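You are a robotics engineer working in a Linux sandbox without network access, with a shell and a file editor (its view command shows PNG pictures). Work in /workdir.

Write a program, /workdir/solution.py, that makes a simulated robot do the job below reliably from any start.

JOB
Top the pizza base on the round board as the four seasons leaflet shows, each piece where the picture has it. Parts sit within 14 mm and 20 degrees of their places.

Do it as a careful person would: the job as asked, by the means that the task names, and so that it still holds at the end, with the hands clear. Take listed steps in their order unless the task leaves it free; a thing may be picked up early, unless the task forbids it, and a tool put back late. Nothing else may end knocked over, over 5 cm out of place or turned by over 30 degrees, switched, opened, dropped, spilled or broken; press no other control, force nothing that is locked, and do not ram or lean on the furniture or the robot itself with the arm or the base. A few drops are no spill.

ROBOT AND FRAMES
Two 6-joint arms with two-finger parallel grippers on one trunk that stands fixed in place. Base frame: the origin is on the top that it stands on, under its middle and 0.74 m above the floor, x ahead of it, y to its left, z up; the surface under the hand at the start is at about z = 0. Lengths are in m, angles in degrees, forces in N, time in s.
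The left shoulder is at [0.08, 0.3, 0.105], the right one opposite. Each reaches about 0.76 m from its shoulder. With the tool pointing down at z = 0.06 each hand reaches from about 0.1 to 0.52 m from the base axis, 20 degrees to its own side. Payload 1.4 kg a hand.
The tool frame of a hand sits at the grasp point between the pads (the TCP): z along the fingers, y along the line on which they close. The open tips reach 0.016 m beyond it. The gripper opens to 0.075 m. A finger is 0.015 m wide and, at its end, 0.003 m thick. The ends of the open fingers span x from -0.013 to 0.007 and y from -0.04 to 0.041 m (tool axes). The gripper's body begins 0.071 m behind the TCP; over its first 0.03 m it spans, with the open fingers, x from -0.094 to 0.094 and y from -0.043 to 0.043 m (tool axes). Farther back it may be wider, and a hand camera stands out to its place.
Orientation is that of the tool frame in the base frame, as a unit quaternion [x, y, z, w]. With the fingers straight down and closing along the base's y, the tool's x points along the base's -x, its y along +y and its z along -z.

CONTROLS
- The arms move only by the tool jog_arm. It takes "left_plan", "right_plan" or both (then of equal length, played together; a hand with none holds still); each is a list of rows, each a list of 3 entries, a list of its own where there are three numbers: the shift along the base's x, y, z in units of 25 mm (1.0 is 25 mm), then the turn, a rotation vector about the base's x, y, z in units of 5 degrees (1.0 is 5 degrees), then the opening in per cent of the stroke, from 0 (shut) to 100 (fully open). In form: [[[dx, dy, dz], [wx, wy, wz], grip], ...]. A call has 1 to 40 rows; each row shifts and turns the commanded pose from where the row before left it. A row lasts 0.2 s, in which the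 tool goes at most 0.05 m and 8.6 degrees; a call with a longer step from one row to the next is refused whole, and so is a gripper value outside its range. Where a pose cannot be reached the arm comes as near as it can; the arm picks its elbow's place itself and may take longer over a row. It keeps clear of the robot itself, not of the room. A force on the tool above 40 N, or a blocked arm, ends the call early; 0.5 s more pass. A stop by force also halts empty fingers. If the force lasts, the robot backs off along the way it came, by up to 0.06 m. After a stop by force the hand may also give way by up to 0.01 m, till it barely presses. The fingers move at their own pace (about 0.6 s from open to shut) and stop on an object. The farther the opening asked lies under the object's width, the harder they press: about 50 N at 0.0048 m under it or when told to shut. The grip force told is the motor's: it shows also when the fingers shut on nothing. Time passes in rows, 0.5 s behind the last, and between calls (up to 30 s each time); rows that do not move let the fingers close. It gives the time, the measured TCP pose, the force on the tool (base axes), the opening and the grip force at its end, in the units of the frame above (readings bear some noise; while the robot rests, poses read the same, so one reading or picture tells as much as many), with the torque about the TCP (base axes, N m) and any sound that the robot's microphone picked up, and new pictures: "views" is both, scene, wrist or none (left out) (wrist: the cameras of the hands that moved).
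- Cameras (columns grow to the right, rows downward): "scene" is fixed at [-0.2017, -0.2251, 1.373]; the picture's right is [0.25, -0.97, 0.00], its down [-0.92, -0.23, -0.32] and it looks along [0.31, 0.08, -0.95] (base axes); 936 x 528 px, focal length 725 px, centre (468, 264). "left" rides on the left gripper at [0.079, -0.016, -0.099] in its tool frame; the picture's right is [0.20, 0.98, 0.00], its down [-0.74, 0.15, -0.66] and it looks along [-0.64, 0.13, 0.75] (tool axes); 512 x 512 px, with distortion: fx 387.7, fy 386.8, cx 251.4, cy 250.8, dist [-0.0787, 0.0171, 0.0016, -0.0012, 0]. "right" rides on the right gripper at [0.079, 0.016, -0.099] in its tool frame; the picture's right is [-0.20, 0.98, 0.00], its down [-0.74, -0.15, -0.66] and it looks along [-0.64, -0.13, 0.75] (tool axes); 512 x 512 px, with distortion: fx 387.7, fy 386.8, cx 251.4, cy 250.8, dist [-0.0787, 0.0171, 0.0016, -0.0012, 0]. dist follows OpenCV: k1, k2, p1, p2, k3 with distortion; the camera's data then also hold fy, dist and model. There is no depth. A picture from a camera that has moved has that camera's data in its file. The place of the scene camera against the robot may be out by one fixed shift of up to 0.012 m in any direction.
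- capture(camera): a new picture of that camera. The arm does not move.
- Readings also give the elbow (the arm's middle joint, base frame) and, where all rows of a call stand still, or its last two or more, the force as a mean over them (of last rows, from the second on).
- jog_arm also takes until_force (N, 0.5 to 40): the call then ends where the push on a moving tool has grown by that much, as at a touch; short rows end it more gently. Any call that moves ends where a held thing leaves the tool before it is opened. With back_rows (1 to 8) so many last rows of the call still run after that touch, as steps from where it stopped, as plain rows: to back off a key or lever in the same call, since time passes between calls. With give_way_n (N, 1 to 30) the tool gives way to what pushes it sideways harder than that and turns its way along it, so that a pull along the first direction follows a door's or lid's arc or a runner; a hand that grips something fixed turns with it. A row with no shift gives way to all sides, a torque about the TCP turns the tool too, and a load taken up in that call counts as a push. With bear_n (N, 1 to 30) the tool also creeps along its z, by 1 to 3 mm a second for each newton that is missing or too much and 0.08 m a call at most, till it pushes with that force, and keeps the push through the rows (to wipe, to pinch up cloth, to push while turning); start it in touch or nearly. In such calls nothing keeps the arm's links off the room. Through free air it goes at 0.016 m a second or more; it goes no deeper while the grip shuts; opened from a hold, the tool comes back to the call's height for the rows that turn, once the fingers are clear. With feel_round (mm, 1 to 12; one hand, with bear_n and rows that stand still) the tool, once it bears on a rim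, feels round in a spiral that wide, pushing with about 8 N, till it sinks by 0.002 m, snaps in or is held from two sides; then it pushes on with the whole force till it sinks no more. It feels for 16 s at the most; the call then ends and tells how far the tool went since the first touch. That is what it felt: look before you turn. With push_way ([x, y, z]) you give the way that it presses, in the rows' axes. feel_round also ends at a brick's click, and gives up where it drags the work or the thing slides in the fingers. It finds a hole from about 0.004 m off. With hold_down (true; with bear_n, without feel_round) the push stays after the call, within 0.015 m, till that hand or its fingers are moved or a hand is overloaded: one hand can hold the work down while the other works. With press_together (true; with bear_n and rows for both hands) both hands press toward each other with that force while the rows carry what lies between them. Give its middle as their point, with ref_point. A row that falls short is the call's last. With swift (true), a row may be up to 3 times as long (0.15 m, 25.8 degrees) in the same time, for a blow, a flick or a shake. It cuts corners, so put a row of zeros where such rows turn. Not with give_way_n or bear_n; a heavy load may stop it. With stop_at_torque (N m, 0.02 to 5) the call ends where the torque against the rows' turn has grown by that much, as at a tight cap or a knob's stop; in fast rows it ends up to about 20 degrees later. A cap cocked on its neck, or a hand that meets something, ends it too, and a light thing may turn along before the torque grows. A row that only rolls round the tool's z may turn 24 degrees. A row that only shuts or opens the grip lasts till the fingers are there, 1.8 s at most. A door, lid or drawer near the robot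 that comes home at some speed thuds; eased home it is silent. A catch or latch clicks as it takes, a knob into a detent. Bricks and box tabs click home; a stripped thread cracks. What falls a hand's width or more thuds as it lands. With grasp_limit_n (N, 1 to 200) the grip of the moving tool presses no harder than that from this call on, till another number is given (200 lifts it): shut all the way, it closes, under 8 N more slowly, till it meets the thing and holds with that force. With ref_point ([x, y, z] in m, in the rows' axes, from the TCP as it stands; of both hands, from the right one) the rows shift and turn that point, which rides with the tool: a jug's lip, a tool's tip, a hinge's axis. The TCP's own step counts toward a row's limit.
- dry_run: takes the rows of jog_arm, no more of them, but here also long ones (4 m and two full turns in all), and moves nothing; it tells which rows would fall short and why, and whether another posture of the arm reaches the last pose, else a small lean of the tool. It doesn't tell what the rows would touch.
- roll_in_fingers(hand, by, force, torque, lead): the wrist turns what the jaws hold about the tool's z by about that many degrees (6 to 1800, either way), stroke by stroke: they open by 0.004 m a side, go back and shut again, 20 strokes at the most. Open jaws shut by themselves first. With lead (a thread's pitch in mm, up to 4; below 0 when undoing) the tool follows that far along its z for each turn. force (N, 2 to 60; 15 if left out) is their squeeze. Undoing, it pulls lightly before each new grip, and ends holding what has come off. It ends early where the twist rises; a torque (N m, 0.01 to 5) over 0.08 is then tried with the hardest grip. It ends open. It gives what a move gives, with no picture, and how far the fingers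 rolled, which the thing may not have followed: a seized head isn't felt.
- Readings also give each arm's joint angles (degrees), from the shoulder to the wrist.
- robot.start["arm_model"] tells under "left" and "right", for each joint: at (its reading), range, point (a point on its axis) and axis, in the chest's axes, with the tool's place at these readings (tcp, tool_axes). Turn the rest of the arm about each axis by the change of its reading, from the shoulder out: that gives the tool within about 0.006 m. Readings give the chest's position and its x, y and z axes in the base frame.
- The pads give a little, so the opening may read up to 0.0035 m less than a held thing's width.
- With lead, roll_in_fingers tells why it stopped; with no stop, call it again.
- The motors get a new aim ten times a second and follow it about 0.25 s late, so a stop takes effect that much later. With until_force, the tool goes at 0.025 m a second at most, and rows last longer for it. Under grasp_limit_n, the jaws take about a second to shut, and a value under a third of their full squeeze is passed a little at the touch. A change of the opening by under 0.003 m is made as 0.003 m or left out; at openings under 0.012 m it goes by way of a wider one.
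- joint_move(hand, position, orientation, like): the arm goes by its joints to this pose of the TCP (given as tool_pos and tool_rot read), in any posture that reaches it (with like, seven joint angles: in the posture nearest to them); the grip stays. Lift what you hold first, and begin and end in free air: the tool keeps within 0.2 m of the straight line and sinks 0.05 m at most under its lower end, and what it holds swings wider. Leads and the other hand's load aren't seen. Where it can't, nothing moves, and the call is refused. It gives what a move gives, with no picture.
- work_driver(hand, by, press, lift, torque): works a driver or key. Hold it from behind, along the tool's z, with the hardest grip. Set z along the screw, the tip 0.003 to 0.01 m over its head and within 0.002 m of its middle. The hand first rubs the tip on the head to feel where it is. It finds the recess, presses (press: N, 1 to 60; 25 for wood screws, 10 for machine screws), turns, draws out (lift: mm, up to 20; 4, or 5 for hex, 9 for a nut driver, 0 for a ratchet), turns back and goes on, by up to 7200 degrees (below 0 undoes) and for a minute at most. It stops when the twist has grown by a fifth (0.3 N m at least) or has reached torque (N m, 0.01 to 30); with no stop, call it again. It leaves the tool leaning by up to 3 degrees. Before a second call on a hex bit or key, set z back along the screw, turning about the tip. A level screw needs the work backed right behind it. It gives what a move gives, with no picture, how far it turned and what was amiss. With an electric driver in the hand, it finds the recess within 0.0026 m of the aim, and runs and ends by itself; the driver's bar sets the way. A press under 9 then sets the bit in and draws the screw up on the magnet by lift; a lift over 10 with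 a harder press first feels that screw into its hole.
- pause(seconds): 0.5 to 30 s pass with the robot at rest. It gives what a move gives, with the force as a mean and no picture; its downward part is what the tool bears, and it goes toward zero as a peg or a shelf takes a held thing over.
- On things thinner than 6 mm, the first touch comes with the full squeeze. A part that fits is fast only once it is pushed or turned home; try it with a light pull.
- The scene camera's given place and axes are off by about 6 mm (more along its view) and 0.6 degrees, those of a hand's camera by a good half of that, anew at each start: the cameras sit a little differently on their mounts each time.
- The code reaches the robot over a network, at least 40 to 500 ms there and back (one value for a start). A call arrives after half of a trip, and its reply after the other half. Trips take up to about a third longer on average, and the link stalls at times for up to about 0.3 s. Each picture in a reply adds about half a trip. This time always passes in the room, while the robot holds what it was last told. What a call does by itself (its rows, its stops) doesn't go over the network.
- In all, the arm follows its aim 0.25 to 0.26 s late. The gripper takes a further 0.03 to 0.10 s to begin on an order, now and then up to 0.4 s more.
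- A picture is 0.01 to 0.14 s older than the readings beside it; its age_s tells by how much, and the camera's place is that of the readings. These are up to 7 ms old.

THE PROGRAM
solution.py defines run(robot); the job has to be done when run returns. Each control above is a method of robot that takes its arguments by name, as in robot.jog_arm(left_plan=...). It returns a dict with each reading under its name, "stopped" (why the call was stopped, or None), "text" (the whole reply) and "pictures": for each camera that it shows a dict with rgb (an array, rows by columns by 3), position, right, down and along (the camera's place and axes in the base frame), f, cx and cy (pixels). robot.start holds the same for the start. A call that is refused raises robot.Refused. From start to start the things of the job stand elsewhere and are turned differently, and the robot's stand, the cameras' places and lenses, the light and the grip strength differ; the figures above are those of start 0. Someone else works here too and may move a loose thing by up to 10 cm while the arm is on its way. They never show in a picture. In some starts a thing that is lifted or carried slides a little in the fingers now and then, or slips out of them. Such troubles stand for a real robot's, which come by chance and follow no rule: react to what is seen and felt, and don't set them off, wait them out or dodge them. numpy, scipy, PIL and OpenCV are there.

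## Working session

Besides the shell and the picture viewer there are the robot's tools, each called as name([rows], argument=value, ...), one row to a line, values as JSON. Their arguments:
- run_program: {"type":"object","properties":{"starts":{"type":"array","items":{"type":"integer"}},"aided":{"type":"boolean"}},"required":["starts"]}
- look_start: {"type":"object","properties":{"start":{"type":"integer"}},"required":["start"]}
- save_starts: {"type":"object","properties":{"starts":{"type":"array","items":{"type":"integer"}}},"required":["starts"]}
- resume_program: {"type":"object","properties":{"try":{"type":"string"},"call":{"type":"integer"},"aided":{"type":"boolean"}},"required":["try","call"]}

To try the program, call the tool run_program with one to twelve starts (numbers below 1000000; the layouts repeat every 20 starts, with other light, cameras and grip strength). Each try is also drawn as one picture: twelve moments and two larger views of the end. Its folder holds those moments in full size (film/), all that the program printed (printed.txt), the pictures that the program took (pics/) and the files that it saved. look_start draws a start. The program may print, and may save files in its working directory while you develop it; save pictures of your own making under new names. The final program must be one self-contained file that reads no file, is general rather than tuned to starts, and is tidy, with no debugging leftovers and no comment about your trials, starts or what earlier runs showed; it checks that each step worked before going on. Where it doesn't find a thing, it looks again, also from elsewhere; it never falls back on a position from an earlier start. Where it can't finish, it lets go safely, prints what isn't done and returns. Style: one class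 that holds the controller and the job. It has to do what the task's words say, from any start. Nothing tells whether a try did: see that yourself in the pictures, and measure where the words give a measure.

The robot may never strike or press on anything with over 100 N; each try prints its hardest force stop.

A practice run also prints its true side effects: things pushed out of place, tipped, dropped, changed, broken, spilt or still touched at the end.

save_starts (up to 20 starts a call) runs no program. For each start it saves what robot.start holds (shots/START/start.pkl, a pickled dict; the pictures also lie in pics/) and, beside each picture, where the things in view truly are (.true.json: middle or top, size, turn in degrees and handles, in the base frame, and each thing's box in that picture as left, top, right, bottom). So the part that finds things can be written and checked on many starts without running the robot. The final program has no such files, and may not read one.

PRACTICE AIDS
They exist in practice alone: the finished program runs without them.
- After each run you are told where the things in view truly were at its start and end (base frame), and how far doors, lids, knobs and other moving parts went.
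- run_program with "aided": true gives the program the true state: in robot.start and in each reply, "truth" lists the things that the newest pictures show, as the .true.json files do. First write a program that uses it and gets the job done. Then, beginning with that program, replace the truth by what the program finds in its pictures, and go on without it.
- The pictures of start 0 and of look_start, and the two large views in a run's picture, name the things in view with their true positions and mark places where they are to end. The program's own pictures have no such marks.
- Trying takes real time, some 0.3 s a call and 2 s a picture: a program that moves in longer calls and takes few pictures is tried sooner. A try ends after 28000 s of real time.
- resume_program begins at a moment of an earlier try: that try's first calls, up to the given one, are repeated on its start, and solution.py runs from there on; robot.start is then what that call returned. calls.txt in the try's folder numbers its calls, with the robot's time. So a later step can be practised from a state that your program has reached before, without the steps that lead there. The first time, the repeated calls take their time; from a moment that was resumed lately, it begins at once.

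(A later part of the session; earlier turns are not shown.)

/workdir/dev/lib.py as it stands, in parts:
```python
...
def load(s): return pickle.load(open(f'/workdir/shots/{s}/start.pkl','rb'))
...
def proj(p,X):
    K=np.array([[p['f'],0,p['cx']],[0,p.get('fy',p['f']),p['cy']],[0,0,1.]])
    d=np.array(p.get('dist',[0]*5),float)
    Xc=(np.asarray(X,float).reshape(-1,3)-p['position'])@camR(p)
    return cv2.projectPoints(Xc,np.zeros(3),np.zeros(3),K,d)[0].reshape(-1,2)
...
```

View /workdir/tmp/a.png

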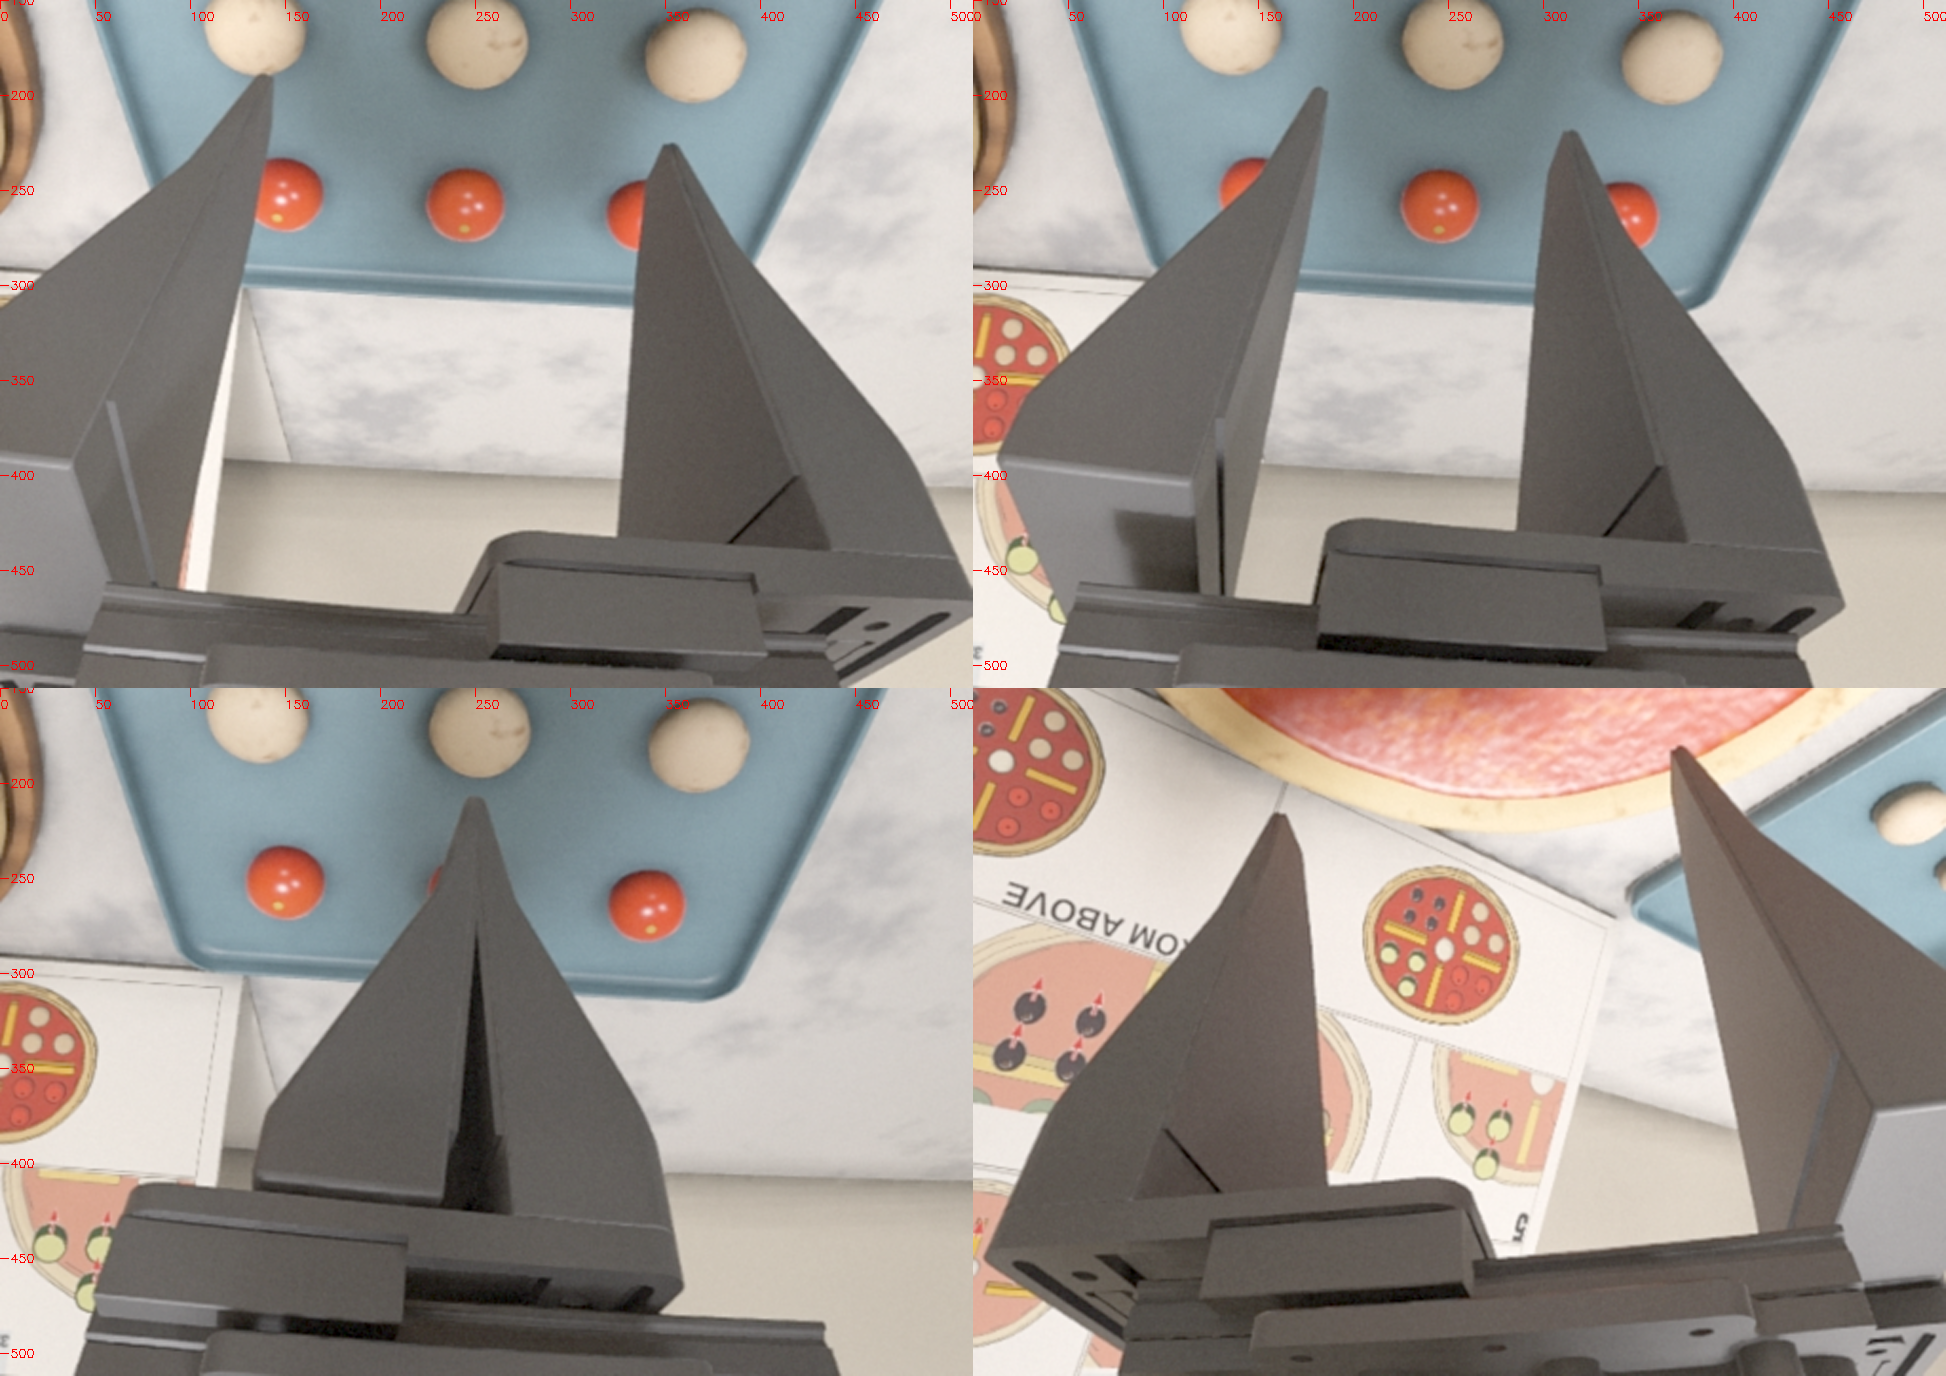

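```bash
cd /workdir/dev; cat > a9.py <<'EOF'
from lib import *
np.set_printoptions(suppress=True,precision=4)
def camtool(d,h):
    p=dict(d['pictures'][h]);R=Rot.from_quat(d[h+'_tool_rot']).as_matrix()
    p['position']=R.T@(p['position']-d[h+'_tool_pos'])
    for k in('right','down','along'):p[k]=R.T@p[k]
    return p
P=camtool(load(0),'left')
def tri(obs):
    s=least_squares(lambda x:np.concatenate([proj(P,[x[0]+x[3],sg*(g/2+x[1])+x[4],x[2]])[0]-uv for sg,g,uv in obs]+[[x[3]*1e5,x[4]*1e5]]),[0,0,0,0,0.]);return s.x[:3],np.abs(s.fun).max().round(1)
A,B=-1,1
for n,o in dict(tipA=[(A,.0751,(139,189)),(A,.0451,(182.5,196.5)),(A,0,(247,208))],tipB=[(B,.0751,(353,226)),(B,.0451,(315,219)),(B,0,(253,208))],
 kneeA=[(A,.0751,(98,235)),(A,.0451,(148,244)),(A,0,(228,258))],shA=[(A,.0451,(26,361)),(A,0,(141,374))],baseA=[(A,.0451,(14,390)),(A,0,(134,405))],
 farA=[(A,.0751,(95,458)),(A,.0451,(133,461))],fartipB=[(B,.0751,(341,246)),(B,.0451,(303,241))],farB=[(B,.0751,(325,432)),(B,.0451,(286,428))],
 kneeB=[(B,.0751,(382,274)),(B,.0451,(338,265)),(B,0,(270,256))],shB=[(B,.0751,(474,383)),(B,.0451,(425,380)),(B,0,(340,378))],baseB=[(B,.0751,(500,445)),(B,.0451,(447,440)),(B,0,(352,435))]).items(): print(n,*tri(o))
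print(camtool(load(0),'right')['position'])
EOF
python3 a9.py; python3 - <<'EOF'
import sys; sys.path.insert(0,'/workdir/dev')
from lib import *
np.set_printoptions(suppress=True,precision=2,linewidth=200)
out={}
for s in range(20):
    d=load(s)
    for h in('left','right'):
        p=d['pictures'][h];T=json.load(open(f'/workdir/shots/{s}/pics/000_{h}.true.json'))['things']
        im=cv2.GaussianBlur(p['rgb'].astype(np.float32),(0,0),1)
        L=np.log(im+4);ch=np.dstack([L[...,0]-L[...,1],L[...,2]-L[...,1],L[...,1]])
        br=im[:400].reshape(-1,3);c=ch[:400].reshape(-1,3)
        w=c[(np.abs(c[:,0]-.05)<.2)&(np.abs(c[:,1]+.05)<.25)&(c[:,2]>np.percentile(c[:,2],60))]
        W=np.median(w,0);tr=np.median(c[(c[:,0]-W[0]<-.15)&(c[:,1]>W[1])],0)
        out.setdefault('white',[]).append(W);out.setdefault('tray',[]).append(tr-W)
        out.setdefault('finger',[]).append(np.median(ch[330:360,60:100].reshape(-1,3),0)-W)
        for t in T:
            if 'box' in t:
                l,tp,r,b=t['box'];u,v=(l+r)//2,(tp+b)//2
                if 10<u<500 and 10<v<170: out.setdefault(t['name'],[]).append(np.median(ch[v-6:v+6,u-6:u+6].reshape(-1,3),0)-W)
for k,v in out.items():
    v=np.array(v);print(k,len(v),'med',np.median(v,0),'min',v.min(0),'max',v.max(0))
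EOF
```

```text
tipA [0.0028 0.002  0.012 ] 0.7
tipB [0.0028 0.0002 0.0119] 0.6
kneeA [ 0.0036  0.0078 -0.016 ] 1.9
shA [ 0.0065  0.0241 -0.0587] 0.6
baseA [ 0.0052  0.0242 -0.0646] 0.5
farA [-0.091   0.0074 -0.0415] 0.3
fartipB [-0.007  -0.0013  0.011 ] 0.6
farB [-0.0555  0.0018 -0.0383] 0.5
kneeB [ 0.0019  0.0055 -0.011 ] 1.3
shB [ 0.0015  0.0219 -0.05  ] 4.5
baseB [ 0.0019  0.0217 -0.0653] 1.7
[ 0.0782  0.0173 -0.0996]
white 40 med [ 0.05 -0.06  5.17] min [ 0.01 -0.13  4.95] max [ 0.11 -0.01  5.46]
tray 40 med [-0.23  0.09 -0.38] min [-0.27  0.07 -0.83] max [-0.18  0.12 -0.21]
finger 40 med [ 0.04 -0.04 -1.08] min [ 0.01 -0.09 -1.58] max [ 0.07 -0.01 -0.81]
tomato half 27 med [ 0.86 -0.22 -0.72] min [ 0.44 -0.53 -1.19] max [ 1.18 -0.16 -0.41]
courgette round 30 med [-0.03 -0.33  0.11] min [-0.04 -0.47 -0.19] max [ 0.02 -0.25  0.34]
mushroom cap 30 med [ 0.08 -0.14  0.08] min [ 0.03 -0.21 -0.15] max [ 0.13 -0.1   0.17]
yellow pepper strip 1 med [ 0.15 -0.99  0.11] min [ 0.15 -0.99  0.11] max [ 0.15 -0.99  0.11]
mozzarella ball 1 med [-0.02  0.03  0.21] min [-0.02  0.03  0.21] max [-0.02  0.03  0.21]
black olive 4 med [ 0.18  0.01 -1.09] min [ 0.14 -0.01 -1.83] max [ 0.2   0.04 -0.64]
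```

```bash
cd /workdir/dev; cat > a10.py <<'EOF'
from lib import *
np.set_printoptions(suppress=True,precision=2,linewidth=200)
# camera-in-tool steadiness and fingertip pixels over starts
for s in (0,13):
    L=pickle.load(open(f'../runs/005_start{s}/log.pkl','rb'))
    for h in('left','right'):
        v=[]
        for r in L[1:]:
            if h in r['pictures']:
                p=r['pictures'][h];R=Rot.from_quat(r[h+'_tool_rot']).as_matrix();v.append(R.T@(p['position']-r[h+'_tool_pos'])*1e3)
        print(s,h,np.mean(v,0),np.std(v,0))
# tips by hand-made threshold
def camtool(d,h):
    p=dict(d['pictures'][h]);R=Rot.from_quat(d[h+'_tool_rot']).as_matrix()
    p['position']=R.T@(p['position']-d[h+'_tool_pos'])
    for k in('right','down','along'):p[k]=R.T@p[k]
    return p
for h in('left','right'):
  out=[]
  for s in range(20):
    d=load(s);im=cv2.GaussianBlur(d['pictures'][h]['rgb'].astype(np.float32),(0,0),0.7);row=[]
    for u0,v0 in ({'left':((145,183),(353,216)),'right':((150,218),(362,187))}[h]):
        T=load(7)['pictures'][h]['rgb'].astype(np.float32) if h=='left' else load(9)['pictures'][h]['rgb'].astype(np.float32)
        def e(a): a=cv2.GaussianBlur(np.log(a+5),(0,0),1);return np.sqrt((cv2.Sobel(a,-1,1,0)**2+cv2.Sobel(a,-1,0,1)**2).sum(2)).clip(0,0.5)
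        t=e(T)[v0-15:v0+60,u0-30:u0+30];c=cv2.matchTemplate(e(im)[v0-40:v0+85,u0-55:u0+55],t,cv2.TM_CCOEFF_NORMED);row+=list(np.array(cv2.minMaxLoc(c)[3])-25)
    out.append(row)
  out=np.array(out);print(h,out.T,np.median(out,0),out.mean(0))
im=[cv2.resize(load(s)['pictures'][h]['rgb'][v-30:v+30,u-30:u+30],None,fx=8,fy=8,interpolation=cv2.INTER_CUBIC) for s,h,u,v in((7,'left',145,183),(7,'left',353,216),(9,'right',150,218),(9,'right',362,187))]
cv2.imwrite('../tmp/a.png',np.hstack(im)[...,::-1])
for h in('left','right'):
    P=camtool(load(7),h);print(h,P['cx'],P['cy'],proj(P,[[.003,-.0385,.016],[.003,.0385,.016]]))
EOF
python3 a10.py
```

```text
0 left [  79.02  -16.3  -100.28] [0.22 0.21 0.17]
0 right [ 78.58  16.68 -99.29] [0.29 0.34 0.18]
13 left [  78.51  -16.14 -100.45] [0.23 0.2  0.18]
13 right [ 78.63  15.74 -99.26] [0.52 0.4  0.21]
left [[ 23   1  -7  -9   1   3  24   0   3   9  -3   2  -7 -11  20 -25  22  -1   2  -1]
 [  6  25  -3  -4   7  -1 -23   0  16   1   4   0  -6  -6  18 -15  25  11   8   6]
 [-12  -7   0 -12 -17 -10  -2   0  -3   9 -19 -17 -11 -19 -11 -14  -6  -2  -3  -3]
 [ 12   4  -3  -5   1  -2 -21   0  -7   1 -10  -5  -7 -24   6  -2  -5   3  -5   5]] [ 1.   2.5 -8.5 -2.5] [ 2.3   3.45 -7.95 -3.2 ]
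right [[-10 -13  -5 -11 -11 -16   0 -14 -17   0 -14  -8 -10 -13 -10  -1  -7 -10  -1 -20]
 [-19  -3 -25  -5   0 -20   1  -4  -4   0  -9  -8  -5 -25 -14  -1  -9 -25   1 -19]
 [  2  -8  -6   1  -7   1  -4   0  -4   0   3  -9  -6   6 -10  -7   6   1   0   1]
 [  1  -1   0  -2   0   5   3  -5  25   0  23  -7  -3  -4 -10   4 -14   2  -1 -23]] [-10.   -6.5   0.   -0.5] [-9.55 -9.65 -2.   -0.35]
left 251.4 250.8 [[145.26 183.45]
 [354.21 219.01]]
right 251.4 250.8 [[147.13 222.8 ]
 [356.55 186.58]]
```

View /workdir/tmp/a.png

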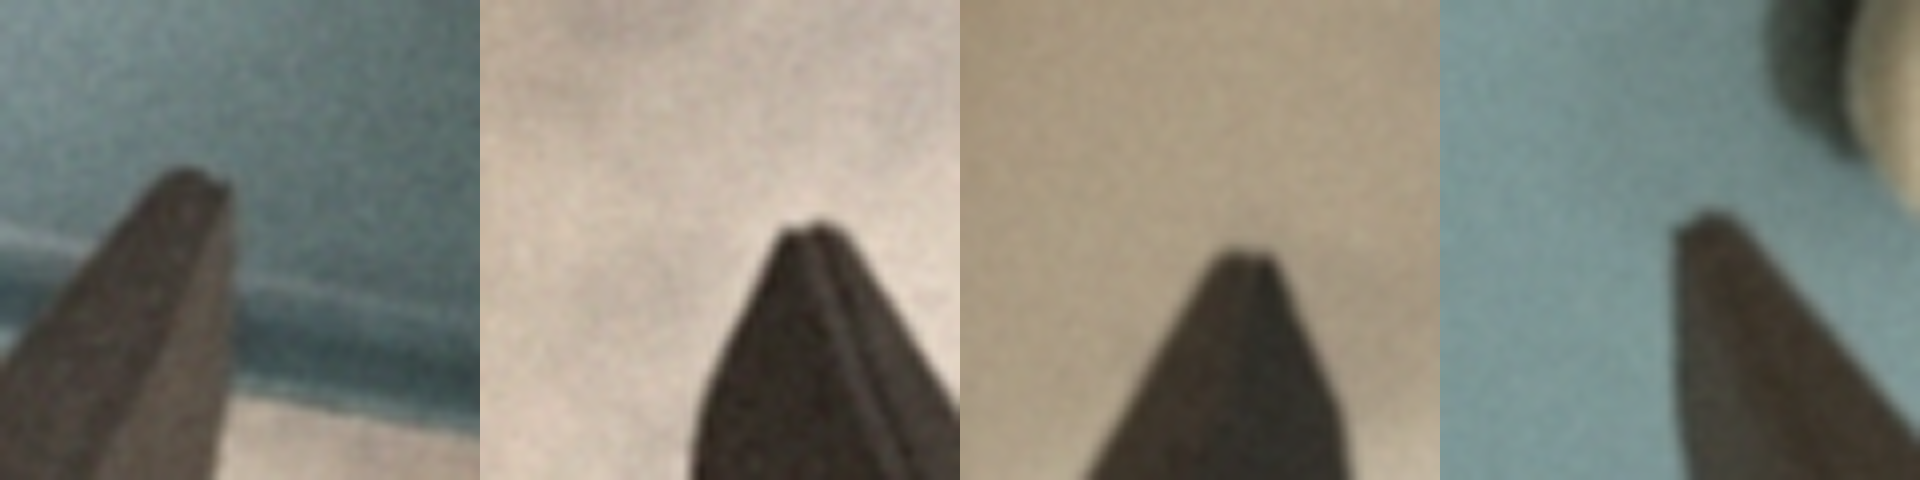

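```bash
cd /workdir && ls -la . dev runs && cat dev/lib.py && cat solution.py
```

```text
.:
total 36
drwxr-xr-x  8 agent agent 4096 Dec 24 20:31 .
drwxr-xr-x 22 root  root  4096 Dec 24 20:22 ..
drwxr-xr-x  3 agent agent 4096 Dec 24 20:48 dev
drwxr-xr-x  2 agent agent 4096 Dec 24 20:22 pics
drwxr-xr-x  9 agent agent 4096 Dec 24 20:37 runs
drwxr-xr-x 22 agent agent 4096 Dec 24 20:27 shots
-rw-r--r--  1 agent agent 2515 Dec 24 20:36 solution.py
drwxr-xr-x  3 agent agent 4096 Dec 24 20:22 start0
drwxr-xr-x  2 agent agent 4096 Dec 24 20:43 tmp

dev:
total 64
drwxr-xr-x 3 agent agent 4096 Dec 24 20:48 .
drwxr-xr-x 8 agent agent 4096 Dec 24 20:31 ..
drwxr-xr-x 2 agent agent 4096 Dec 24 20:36 __pycache__
-rw-r--r-- 1 agent agent 1403 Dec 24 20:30 a1.py
-rw-r--r-- 1 agent agent 1867 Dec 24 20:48 a10.py
-rw-r--r-- 1 agent agent 1511 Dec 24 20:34 a2.py
-rw-r--r-- 1 agent agent 2495 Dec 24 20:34 a3.py
-rw-r--r-- 1 agent agent  852 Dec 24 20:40 a4.py
-rw-r--r-- 1 agent agent  676 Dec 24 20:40 a5.py
-rw-r--r-- 1 agent agent 4793 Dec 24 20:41 a6.py
-rw-r--r-- 1 agent agent 3584 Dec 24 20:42 a7.py
-rw-r--r-- 1 agent agent  887 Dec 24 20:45 a8.py
-rw-r--r-- 1 agent agent 1225 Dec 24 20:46 a9.py
-rw-r--r-- 1 agent agent 2312 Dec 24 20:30 lib.py
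-rw-r--r-- 1 agent agent  527 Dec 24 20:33 mont.py

runs:
total 36
drwxr-xr-x 9 agent agent 4096 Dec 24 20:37 .
drwxr-xr-x 8 agent agent 4096 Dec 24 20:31 ..
drwxr-xr-x 3 agent agent 4096 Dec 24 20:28 002_start9
drwxr-xr-x 3 agent agent 4096 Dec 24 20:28 003_start13
drwxr-xr-x 4 agent agent 4096 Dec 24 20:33 004_start0
drwxr-xr-x 4 agent agent 4096 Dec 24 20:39 005_start0
drwxr-xr-x 4 agent agent 4096 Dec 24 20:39 005_start13
drwxr-xr-x 4 agent agent 4096 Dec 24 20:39 005_start18
drwxr-xr-x 4 agent agent 4096 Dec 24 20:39 005_start4
import numpy as np, pickle, json, cv2
from scipy.spatial.transform import Rotation as Rot
from scipy.optimize import least_squares
def load(s): return pickle.load(open(f'/workdir/shots/{s}/start.pkl','rb'))
def camR(p): 
    R=np.array([p['right'],p['down'],p['along']],float).T
    u,_,v=np.linalg.svd(R); return u@v
def rays(p,uv):
    K=np.array([[p['f'],0,p['cx']],[0,p.get('fy',p['f']),p['cy']],[0,0,1.]])
    d=np.array(p.get('dist',[0]*5),float)
    n=cv2.undistortPoints(np.asarray(uv,float).reshape(-1,1,2),K,d).reshape(-1,2)
    return np.c_[n,np.ones(len(n))]
def onplane(p,uv,z):
    r=rays(p,uv)@camR(p).T; o=np.array(p['position'])
    return o+r*((z-o[2])/r[:,2])[:,None]
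def proj(p,X):
    K=np.array([[p['f'],0,p['cx']],[0,p.get('fy',p['f']),p['cy']],[0,0,1.]])
    d=np.array(p.get('dist',[0]*5),float)
    Xc=(np.asarray(X,float).reshape(-1,3)-p['position'])@camR(p)
    return cv2.projectPoints(Xc,np.zeros(3),np.zeros(3),K,d)[0].reshape(-1,2)
class Arm:
    def __init__(s,m,chest):
        i=[0,1,3,4,5,6]
        s.q0=np.radians(np.array(m['at'])[i]); s.rng=np.radians(np.array(m['range'])[i])
        s.pt=np.array(m['point'])[i]+chest; s.ax=np.array(m['axis'])[i]; s.ax/=np.linalg.norm(s.ax,axis=1)[:,None]
        s.tcp=np.array(m['tcp'])+chest; s.R0=np.array(m['tool_axes']).T
    def fk(s,q,jac=False):
        R=np.eye(3);t=np.zeros(3);A=[];P=[]
        for k in range(6):
            A.append(R@s.ax[k]);P.append(R@s.pt[k]+t)
            Rk=cv2.Rodrigues(s.ax[k]*(q[k]-s.q0[k]))[0]
            t=t+R@(s.pt[k]-Rk@s.pt[k]);R=R@Rk
        p=R@s.tcp+t
        if jac:
            A=np.array(A);P=np.array(P)
            return p,R@s.R0,np.r_[np.cross(A,p-P).T,A.T]
        return p,R@s.R0
    def ik(s,p,R,q=None):
        q=s.q0.copy() if q is None else q.copy()
        for it in range(80):
            pp,RR,J=s.fk(q,True)
            e=np.r_[p-pp,0.2*cv2.Rodrigues(R@RR.T)[0].ravel()]; J[3:]*=0.2
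            if np.linalg.norm(e)<1e-4: break
            dq=np.linalg.solve(J.T@J+1e-4*np.eye(6),J.T@e)
            dq*=min(1,0.4/np.abs(dq).max())
            q=np.clip(q+dq,s.rng[:,0],s.rng[:,1])
        return q,np.linalg.norm(e)
def toolR(yaw,tilt):
    return Rot.from_euler('z',yaw,degrees=True).as_matrix()@Rot.from_euler('y',-tilt,degrees=True).as_matrix()@np.diag([-1.,1,-1])
import numpy as np, pickle, os, sys, time
sys.path.insert(0,'/workdir/dev')
from lib import *
def run(robot):
    S=robot.start; log=[S]
    T=S['truth']; tom=np.array([t['centre'] for t in T if t['name'][0]=='t']).mean(0)
    C=tom[:2]+[-0.085,-0.315]; LT=tom[:2]+[-0.11,0]
    cou=np.array([t['centre'] for t in T if t['name'][0]=='c']).mean(0); moz=np.array([t['centre'] for t in T if t['name'][:2]=='mo'])[0]
    RT=(cou+moz)[:2]/2
    cmd={h:(np.array(S[h+'_tool_pos']),Rot.from_quat(S[h+'_tool_rot']).as_matrix()) for h in('left','right')}
    A={h:Arm(S['arm_model'][h],np.array(S['chest position'])) for h in cmd}
    def go(h,p,yaw,tilt,g=100,views='wrist'):
        p=np.array(p);R=toolR(yaw,tilt);p0,R0=cmd[h]
        w=Rot.from_matrix(R@R0.T).as_rotvec(degrees=True)
        for f in (0.25,.5,.75,1):
            if A[h].ik(p0+f*(p-p0)*1.0,Rot.from_rotvec(w*f,degrees=True).as_matrix()@R0)[1]>1e-3: return None
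        n=int(max(2,np.ceil(np.linalg.norm(p-p0)/0.03),np.ceil(np.linalg.norm(w)/8)))
        rows=[[list((p-p0)/n/0.025),list(w/n/5),g]]*n+[[[0,0,0],[0,0,0],g]]*2
        r=robot.jog_arm(**{h+'_plan':rows},views=views); cmd[h]=(p,R)
        e=Rot.from_matrix(Rot.from_quat(r[h+'_tool_rot']).as_matrix()@R.T).as_rotvec(degrees=True)
        print(len(log),h,p.round(3),round(yaw),round(tilt),'->',np.round((np.array(r[h+'_tool_pos'])-p)*1000,1),np.round(e,1),r[h+'_force'],r['stopped'],r['t'])
        r['cmd']=(h,p,R); log.append(r); return r
    rng=np.random.default_rng(1)
    for h,TT in (('right',RT),('left',LT)):
        b=np.array([0.06,0.3 if h=='left' else -0.3])
        def rad(p): return np.degrees(np.arctan2(p[1]-b[1],p[0]-b[0]))
        go(h,[*(b+(TT-b)*0.7),0.16],rad(TT),10)
        for cen,zr,n,rr in ((TT,(0.06,0.16),18,0.06),(C,(0.08,0.2),20,0.08)):
            if cen is C:
                p=b+(C-b)*0.6; go(h,[*p,0.14],rad(C),10)
            k=0
            for it in range(400):
                yaw=rad(cen)+rng.uniform(-50,50)*(1 if k%2 else 0.3);z=rng.uniform(*zr)
                d=np.array([np.cos(np.radians(yaw)),np.sin(np.radians(yaw))])
                p=cen+rng.uniform(-rr,rr,2)-d*(z-0.02)*0.55
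                if np.linalg.norm(p-b)<0.15: continue
                if go(h,[*p,z],yaw,rng.uniform(0,25)): k+=1
                if k==n: break
        p=b+(C-b)*0.6; go(h,[*p,0.14],rad(C),10)
        go(h,[*(b+(TT-b)*0.7),0.14],rad(TT),10)
        go(h,[0.25,b[1]*1.4,0.14],rad([0.25,b[1]*1.4]),10)
    pickle.dump([dict(x) for x in log],open('log.pkl','wb'))
```

```bash
cd /workdir && cat dev/a6.py && cat dev/a7.py && cat dev/mont.py
```

```text
from lib import *
import sys
PZ={0:(.34,-.105),13:(.385,-.15),18:(.39,.05),4:(.39,.05)}
def fingermask(h):
    m=np.ones((512,512),np.uint8)
    P=[np.array([(125,165),(165,165),(135,350),(115,460),(0,460),(0,300),(85,230)]),np.array([(335,200),(375,200),(415,270),(512,380),(512,460),(310,460),(320,250)])]
    for p in P:
        if h=='right': p=np.c_[503-p[:,0],p[:,1]]
        cv2.fillPoly(m,[p],0)
    m[420:]=0
    return m
sift=cv2.SIFT_create(contrastThreshold=0.02)
def feats(p,h,C):
    g=np.linspace(.17,-.17,486);X,Y=np.meshgrid(g+C[0],g+C[1],indexing='ij')
    P=np.c_[X.ravel(),Y.ravel(),np.full(X.size,0.022)]
    Xc=(P-p['position'])@camR(p);ok=(Xc[:,2]>0.02)&(np.hypot(Xc[:,0],Xc[:,1])<1.05*Xc[:,2])
    n=Xc[:,:2]/Xc[:,2:];r2=(n**2).sum(1,keepdims=True);k=p['dist']
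    nd=n*(1+k[0]*r2+k[1]*r2**2)+np.c_[2*k[2]*n[:,0]*n[:,1]+k[3]*(r2[:,0]+2*n[:,0]**2),k[2]*(r2[:,0]+2*n[:,1]**2)+2*k[3]*n[:,0]*n[:,1]]
    uv=nd*[p['f'],p['fy']]+[p['cx'],p['cy']];uv[~ok]=-10
    uv=uv.reshape(*X.shape,2).astype(np.float32)
    im=cv2.GaussianBlur(p['rgb'].astype(np.float32),(0,0),0.8)
    f=(im[...,1]-im[...,2])/(im[...,0]-im[...,2]+5)
    sm=((im[...,0]>1.45*im[...,1])&(f<0.5)&(im[...,0]>50)).astype(np.uint8)&fingermask(h)
    F=cv2.remap(f,uv[...,0],uv[...,1],cv2.INTER_LINEAR);M=cv2.remap(sm,uv[...,0],uv[...,1],cv2.INTER_NEAREST)
    M=cv2.morphologyEx(M,cv2.MORPH_CLOSE,np.ones((5,5)));M=cv2.erode(M,np.ones((9,9)))
    n,l,st,c=cv2.connectedComponentsWithStats(M)
    if n<2: return None
    M=(l==1+st[1:,4].argmax()).astype(np.uint8)
    w=M.astype(np.float32);lo=cv2.GaussianBlur(F*w,(0,0),14)/(cv2.GaussianBlur(w,(0,0),14)+1e-6)
    I=np.clip(128+(F-lo)*w*600,0,255).astype(np.uint8)
    kp,de=sift.detectAndCompute(I,cv2.erode(M,np.ones((7,7))))
    if len(kp)<10: return None
    xy=np.array([k.pt for k in kp],np.float32)
    U=np.c_[cv2.remap(uv[...,0],xy[:,:1],xy[:,1:],1),cv2.remap(uv[...,1],xy[:,:1],xy[:,1:],1)]
    return xy,de,U,I
if __name__=='__main__':
  from mont import mont
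  for s in (0,13,18,4):
    L=pickle.load(open(f'../runs/005_start{s}/log.pkl','rb'))
    V=[]
    for i,r in enumerate(L[1:],1):
        h=r['cmd'][0];p=r['pictures'][h]
        v=dict(i=i,h=h,p={k:x for k,x in p.items() if k!='rgb'},q=np.radians(np.array(r[h+'_joint angles'])[[0,1,3,4,5,6]]),tcp=np.array(r[h+'_tool_pos']),R=Rot.from_quat(r[h+'_tool_rot']).as_matrix())
        v['f']=feats(p,h,PZ[s]) if (22<=i<=41 or 64<=i<=83) else None
        im=cv2.GaussianBlur(p['rgb'],(0,0),1).astype(int);fm=fingermask(h)
        m=((im[...,0]-im[...,2])>0.12*im[...,0]+6)
        if h=='right': m=(m&(im[...,1]>70))|((im[...,0]-im[...,1]>2)&(im[...,0]>=im[...,2]-3))
        m=cv2.morphologyEx(m.astype(np.uint8),cv2.MORPH_CLOSE,np.ones((5,5)))&fm
        n,l,st,c=cv2.connectedComponentsWithStats(m);edge=cv2.dilate(1-fm,np.ones((3,3)));edge[[0,-1]]=1;edge[:,[0,-1]]=1
        bad=set(np.unique(l[edge>0]));P=[];U=[]
        T=[t for t in L[0]['truth']]
        if h=='right':
            o=[np.array(t['centre']) for t in T if t['name'][0]=='b']
            if s==0: T+=[dict(name='b',centre=o[0]*2-o[1])]
            else: T+=[dict(name='b',centre=o[1]*2-o[0])]
        for t in T:
            x=np.array(t['centre'],float);z=(x-p['position'])@p['along']
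            if t['name'][0]=='c': x+=[0,0,.007]
            if t['name'][0] in 't' : x-=[0,0,.002]
            if z<0.05 or z>0.35:continue
            u=proj(p,x)[0]
            if not(0<u[0]<512 and 0<u[1]<512):continue
            k=np.argmin(np.linalg.norm(c-u,axis=1)+1e3*(st[:,4]<150))
            if np.linalg.norm(c[k]-u)>40 or k in bad: continue
            hull=cv2.convexHull(np.argwhere(l==k)[:,::-1].astype(np.int32));mo=cv2.moments(hull)
            if st[k,4]/mo['m00']<0.93 or t['name'][0]=='y':continue
            P.append(x);U.append([mo['m10']/mo['m00'],mo['m01']/mo['m00']])
        v['P']=np.array(P);v['U']=np.array(U);V.append(v)
    F=[v for v in V if v['f']];bf=cv2.BFMatcher();M=[]
    for a in range(len(F)):
        for b in range(a+1,len(F)):
            mm=[x for x,y in bf.knnMatch(F[a]['f'][1],F[b]['f'][1],2) if x.distance<0.75*y.distance]
            if len(mm)<15: continue
            ia=np.array([x.queryIdx for x in mm]);ib=np.array([x.trainIdx for x in mm])
            H,inl=cv2.findHomography(F[a]['f'][0][ia],F[b]['f'][0][ib],cv2.RANSAC,1.5);inl=inl.ravel()>0
            if inl.sum()>=15: M.append((F[a]['i']-1,F[b]['i']-1,F[a]['f'][2][ia[inl]],F[b]['f'][2][ib[inl]]))
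    print(s,len(F),len(M),np.median([len(m[2]) for m in M]),sum(len(v['P']) for v in V))
    if s==13: mont([v['f'][3] [...,None].repeat(3,2) for v in F[::4]],'../tmp/a.png',5,380)
    for v in V: v['f']=v['f'] is not None
    pickle.dump((V,M,L[0]['arm_model'],L[0]['chest position']),open(f'../tmp/ba{s}.pkl','wb'))
from lib import *
import sys
from scipy.sparse import lil_matrix
np.set_printoptions(linewidth=200,suppress=True,precision=2)
rng=np.random.default_rng(0)
def rod(v): return cv2.Rodrigues(np.asarray(v,float))[0]
for s in (0,13,18,4):
    V,M,am,ch=pickle.load(open(f'../tmp/ba{s}.pkl','rb'))
    A={h:Arm(am[h],np.array(ch)) for h in am}
    # free poses for pizza views
    M=[m for m in M if rng.random()<0.25]
    M=[(a,b,rays(V[a]['p'],ua[k]),rays(V[b]['p'],ub[k])) for a,b,ua,ub in M for k in [rng.permutation(len(ua))[:30]]]
    for v in V:
        v['Rc']=camR(v['p']);v['o']=np.array(v['p']['position']);v['J']=A[v['h']].fk(v['q'],True)[2]
        if len(v['P']): v['n']=rays(v['p'],v['U'])
        p,R=A[v['h']].fk(v['q']);v['fkerr']=np.r_[(p-v['tcp'])*1e3,np.degrees(cv2.Rodrigues(R@v['R'].T)[0].ravel())]
    if s==0: print('fk err',np.abs([v['fkerr'] for v in V]).max(0))
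    def lin(v):
        J=v['J'];d=v['o']-v['tcp'];R=v['R']
        # twist about TCP per parameter
        g=J[2]  # lever of gravity at tcp
        cols=[J,np.r_[R,np.zeros((3,3))],np.r_[np.zeros((3,3)),R],J*(-g*10)]
        return np.hstack(cols)
    for v in V: v['B']=lin(v)
    NP=18;sig=np.r_[[.05]*6,[.005]*3,[.05]*3,[.02]*6]
    for variant in ('tool','joint','joint+sag'):
        sg=sig.copy()
        if variant=='tool': sg[:6]=1e-6;sg[12:]=1e-6;sg[6:9]=.02
        if variant=='joint': sg[12:]=1e-6;sg[9:12]=.007
        if variant=='joint+sag': sg[9:12]=.007
        def poses(x):
            out=[]
            for i,v in enumerate(V):
                th=x[:NP] if v['h']=='left' else x[NP:2*NP]
                t=v['B']@(th*sg)+x[2*NP+1+6*i:2*NP+7+6*i]*[.002,.002,.002,.01,.01,.01];E=rod(t[3:])
                out.append((v['tcp']+t[:3]+E@(v['o']-v['tcp']),E@v['Rc']))
            return out
        def res(x):
            P=poses(x);zs=.022+x[2*NP]*.01;r=[x]
            for a,b,na,nb in M:
                d=na@P[a][1].T;X=P[a][0]+d*((zs-P[a][0][2])/d[:,2])[:,None];c=(X-P[b][0])@P[b][1]
                r.append(((c[:,:2]/c[:,2:]-nb[:,:2])*387/2).ravel())
            for v,(o,R) in zip(V,P):
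                if len(v['P']): c=(v['P']-o)@R;r.append(((c[:,:2]/c[:,2:]-v['n'][:,:2])*387/1.5).ravel())
            return np.concatenate(r)
        n=2*NP+1+6*len(V);x=np.zeros(n);S=lil_matrix((len(res(x)),n),dtype=int);S[np.arange(n),np.arange(n)]=1;k=n
        def blk(k0,k1,i): S[k0:k1,2*NP+1+6*i:2*NP+7+6*i]=1
        for a,b,na,nb in M: blk(k,k+2*len(na),a);blk(k,k+2*len(na),b);S[k:k+2*len(na),:2*NP+1]=1;k+=2*len(na)
        for i,v in enumerate(V):
            if len(v['P']): blk(k,k+2*len(v['P']),i);S[k:k+2*len(v['P']),:2*NP+1]=1;k+=2*len(v['P'])
        from scipy.optimize._numdiff import approx_derivative,group_columns
        S=S.tocsr();gr=group_columns(S)
        for it in range(7):
            r=res(x);J=approx_derivative(res,x,method='2-point',sparsity=(S,gr),abs_step=1e-4).toarray()
            w=np.ones(len(r));w[n:]=1/np.sqrt(1+(r[n:]/(1.5 if it>2 else 20))**2)
            J*=w[:,None];x=x-np.linalg.solve(J.T@J,J.T@(r*w))
        e=x[2*NP+1:].reshape(-1,6)*[2,2,2,.573,.573,.573];f=np.array([v['f'] for v in V]);lt=np.array([len(v['P'])>=4 and v['h']=='left' for v in V])
        print(s,variant,'zs',round(.022+x[2*NP]*.01,4),'px',np.median(np.abs(r[n:])).round(2)*2,'pizza rms',np.sqrt((e[f]**2).mean(0)),'tray',np.sqrt((e[lt]**2).mean(0)))
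        for k in (0,1):
            th=x[k*NP:(k+1)*NP]*sg;print('    ',np.degrees(th[:6]),th[6:9]*1e3,np.degrees(th[9:12]),np.degrees(th[12:]))
    pickle.dump((V,poses(x),e),open(f'../tmp/poses{s}.pkl','wb'))
import sys,pickle,cv2,numpy as np
def mont(ims,out,cols=4,size=480,labels=None):
    T=[]
    for i,im in enumerate(ims):
        t=cv2.resize(np.ascontiguousarray(im[...,::-1]),(size,int(size*im.shape[0]/im.shape[1])),interpolation=cv2.INTER_AREA if size<im.shape[1] else cv2.INTER_CUBIC)
        cv2.putText(t,str(labels[i] if labels else i),(5,22),0,0.6,(255,255,255),2); T.append(t)
    while len(T)%cols: T.append(np.zeros_like(T[0]))
    cv2.imwrite(out,np.vstack([np.hstack(T[i:i+cols]) for i in range(0,len(T),cols)]))
```

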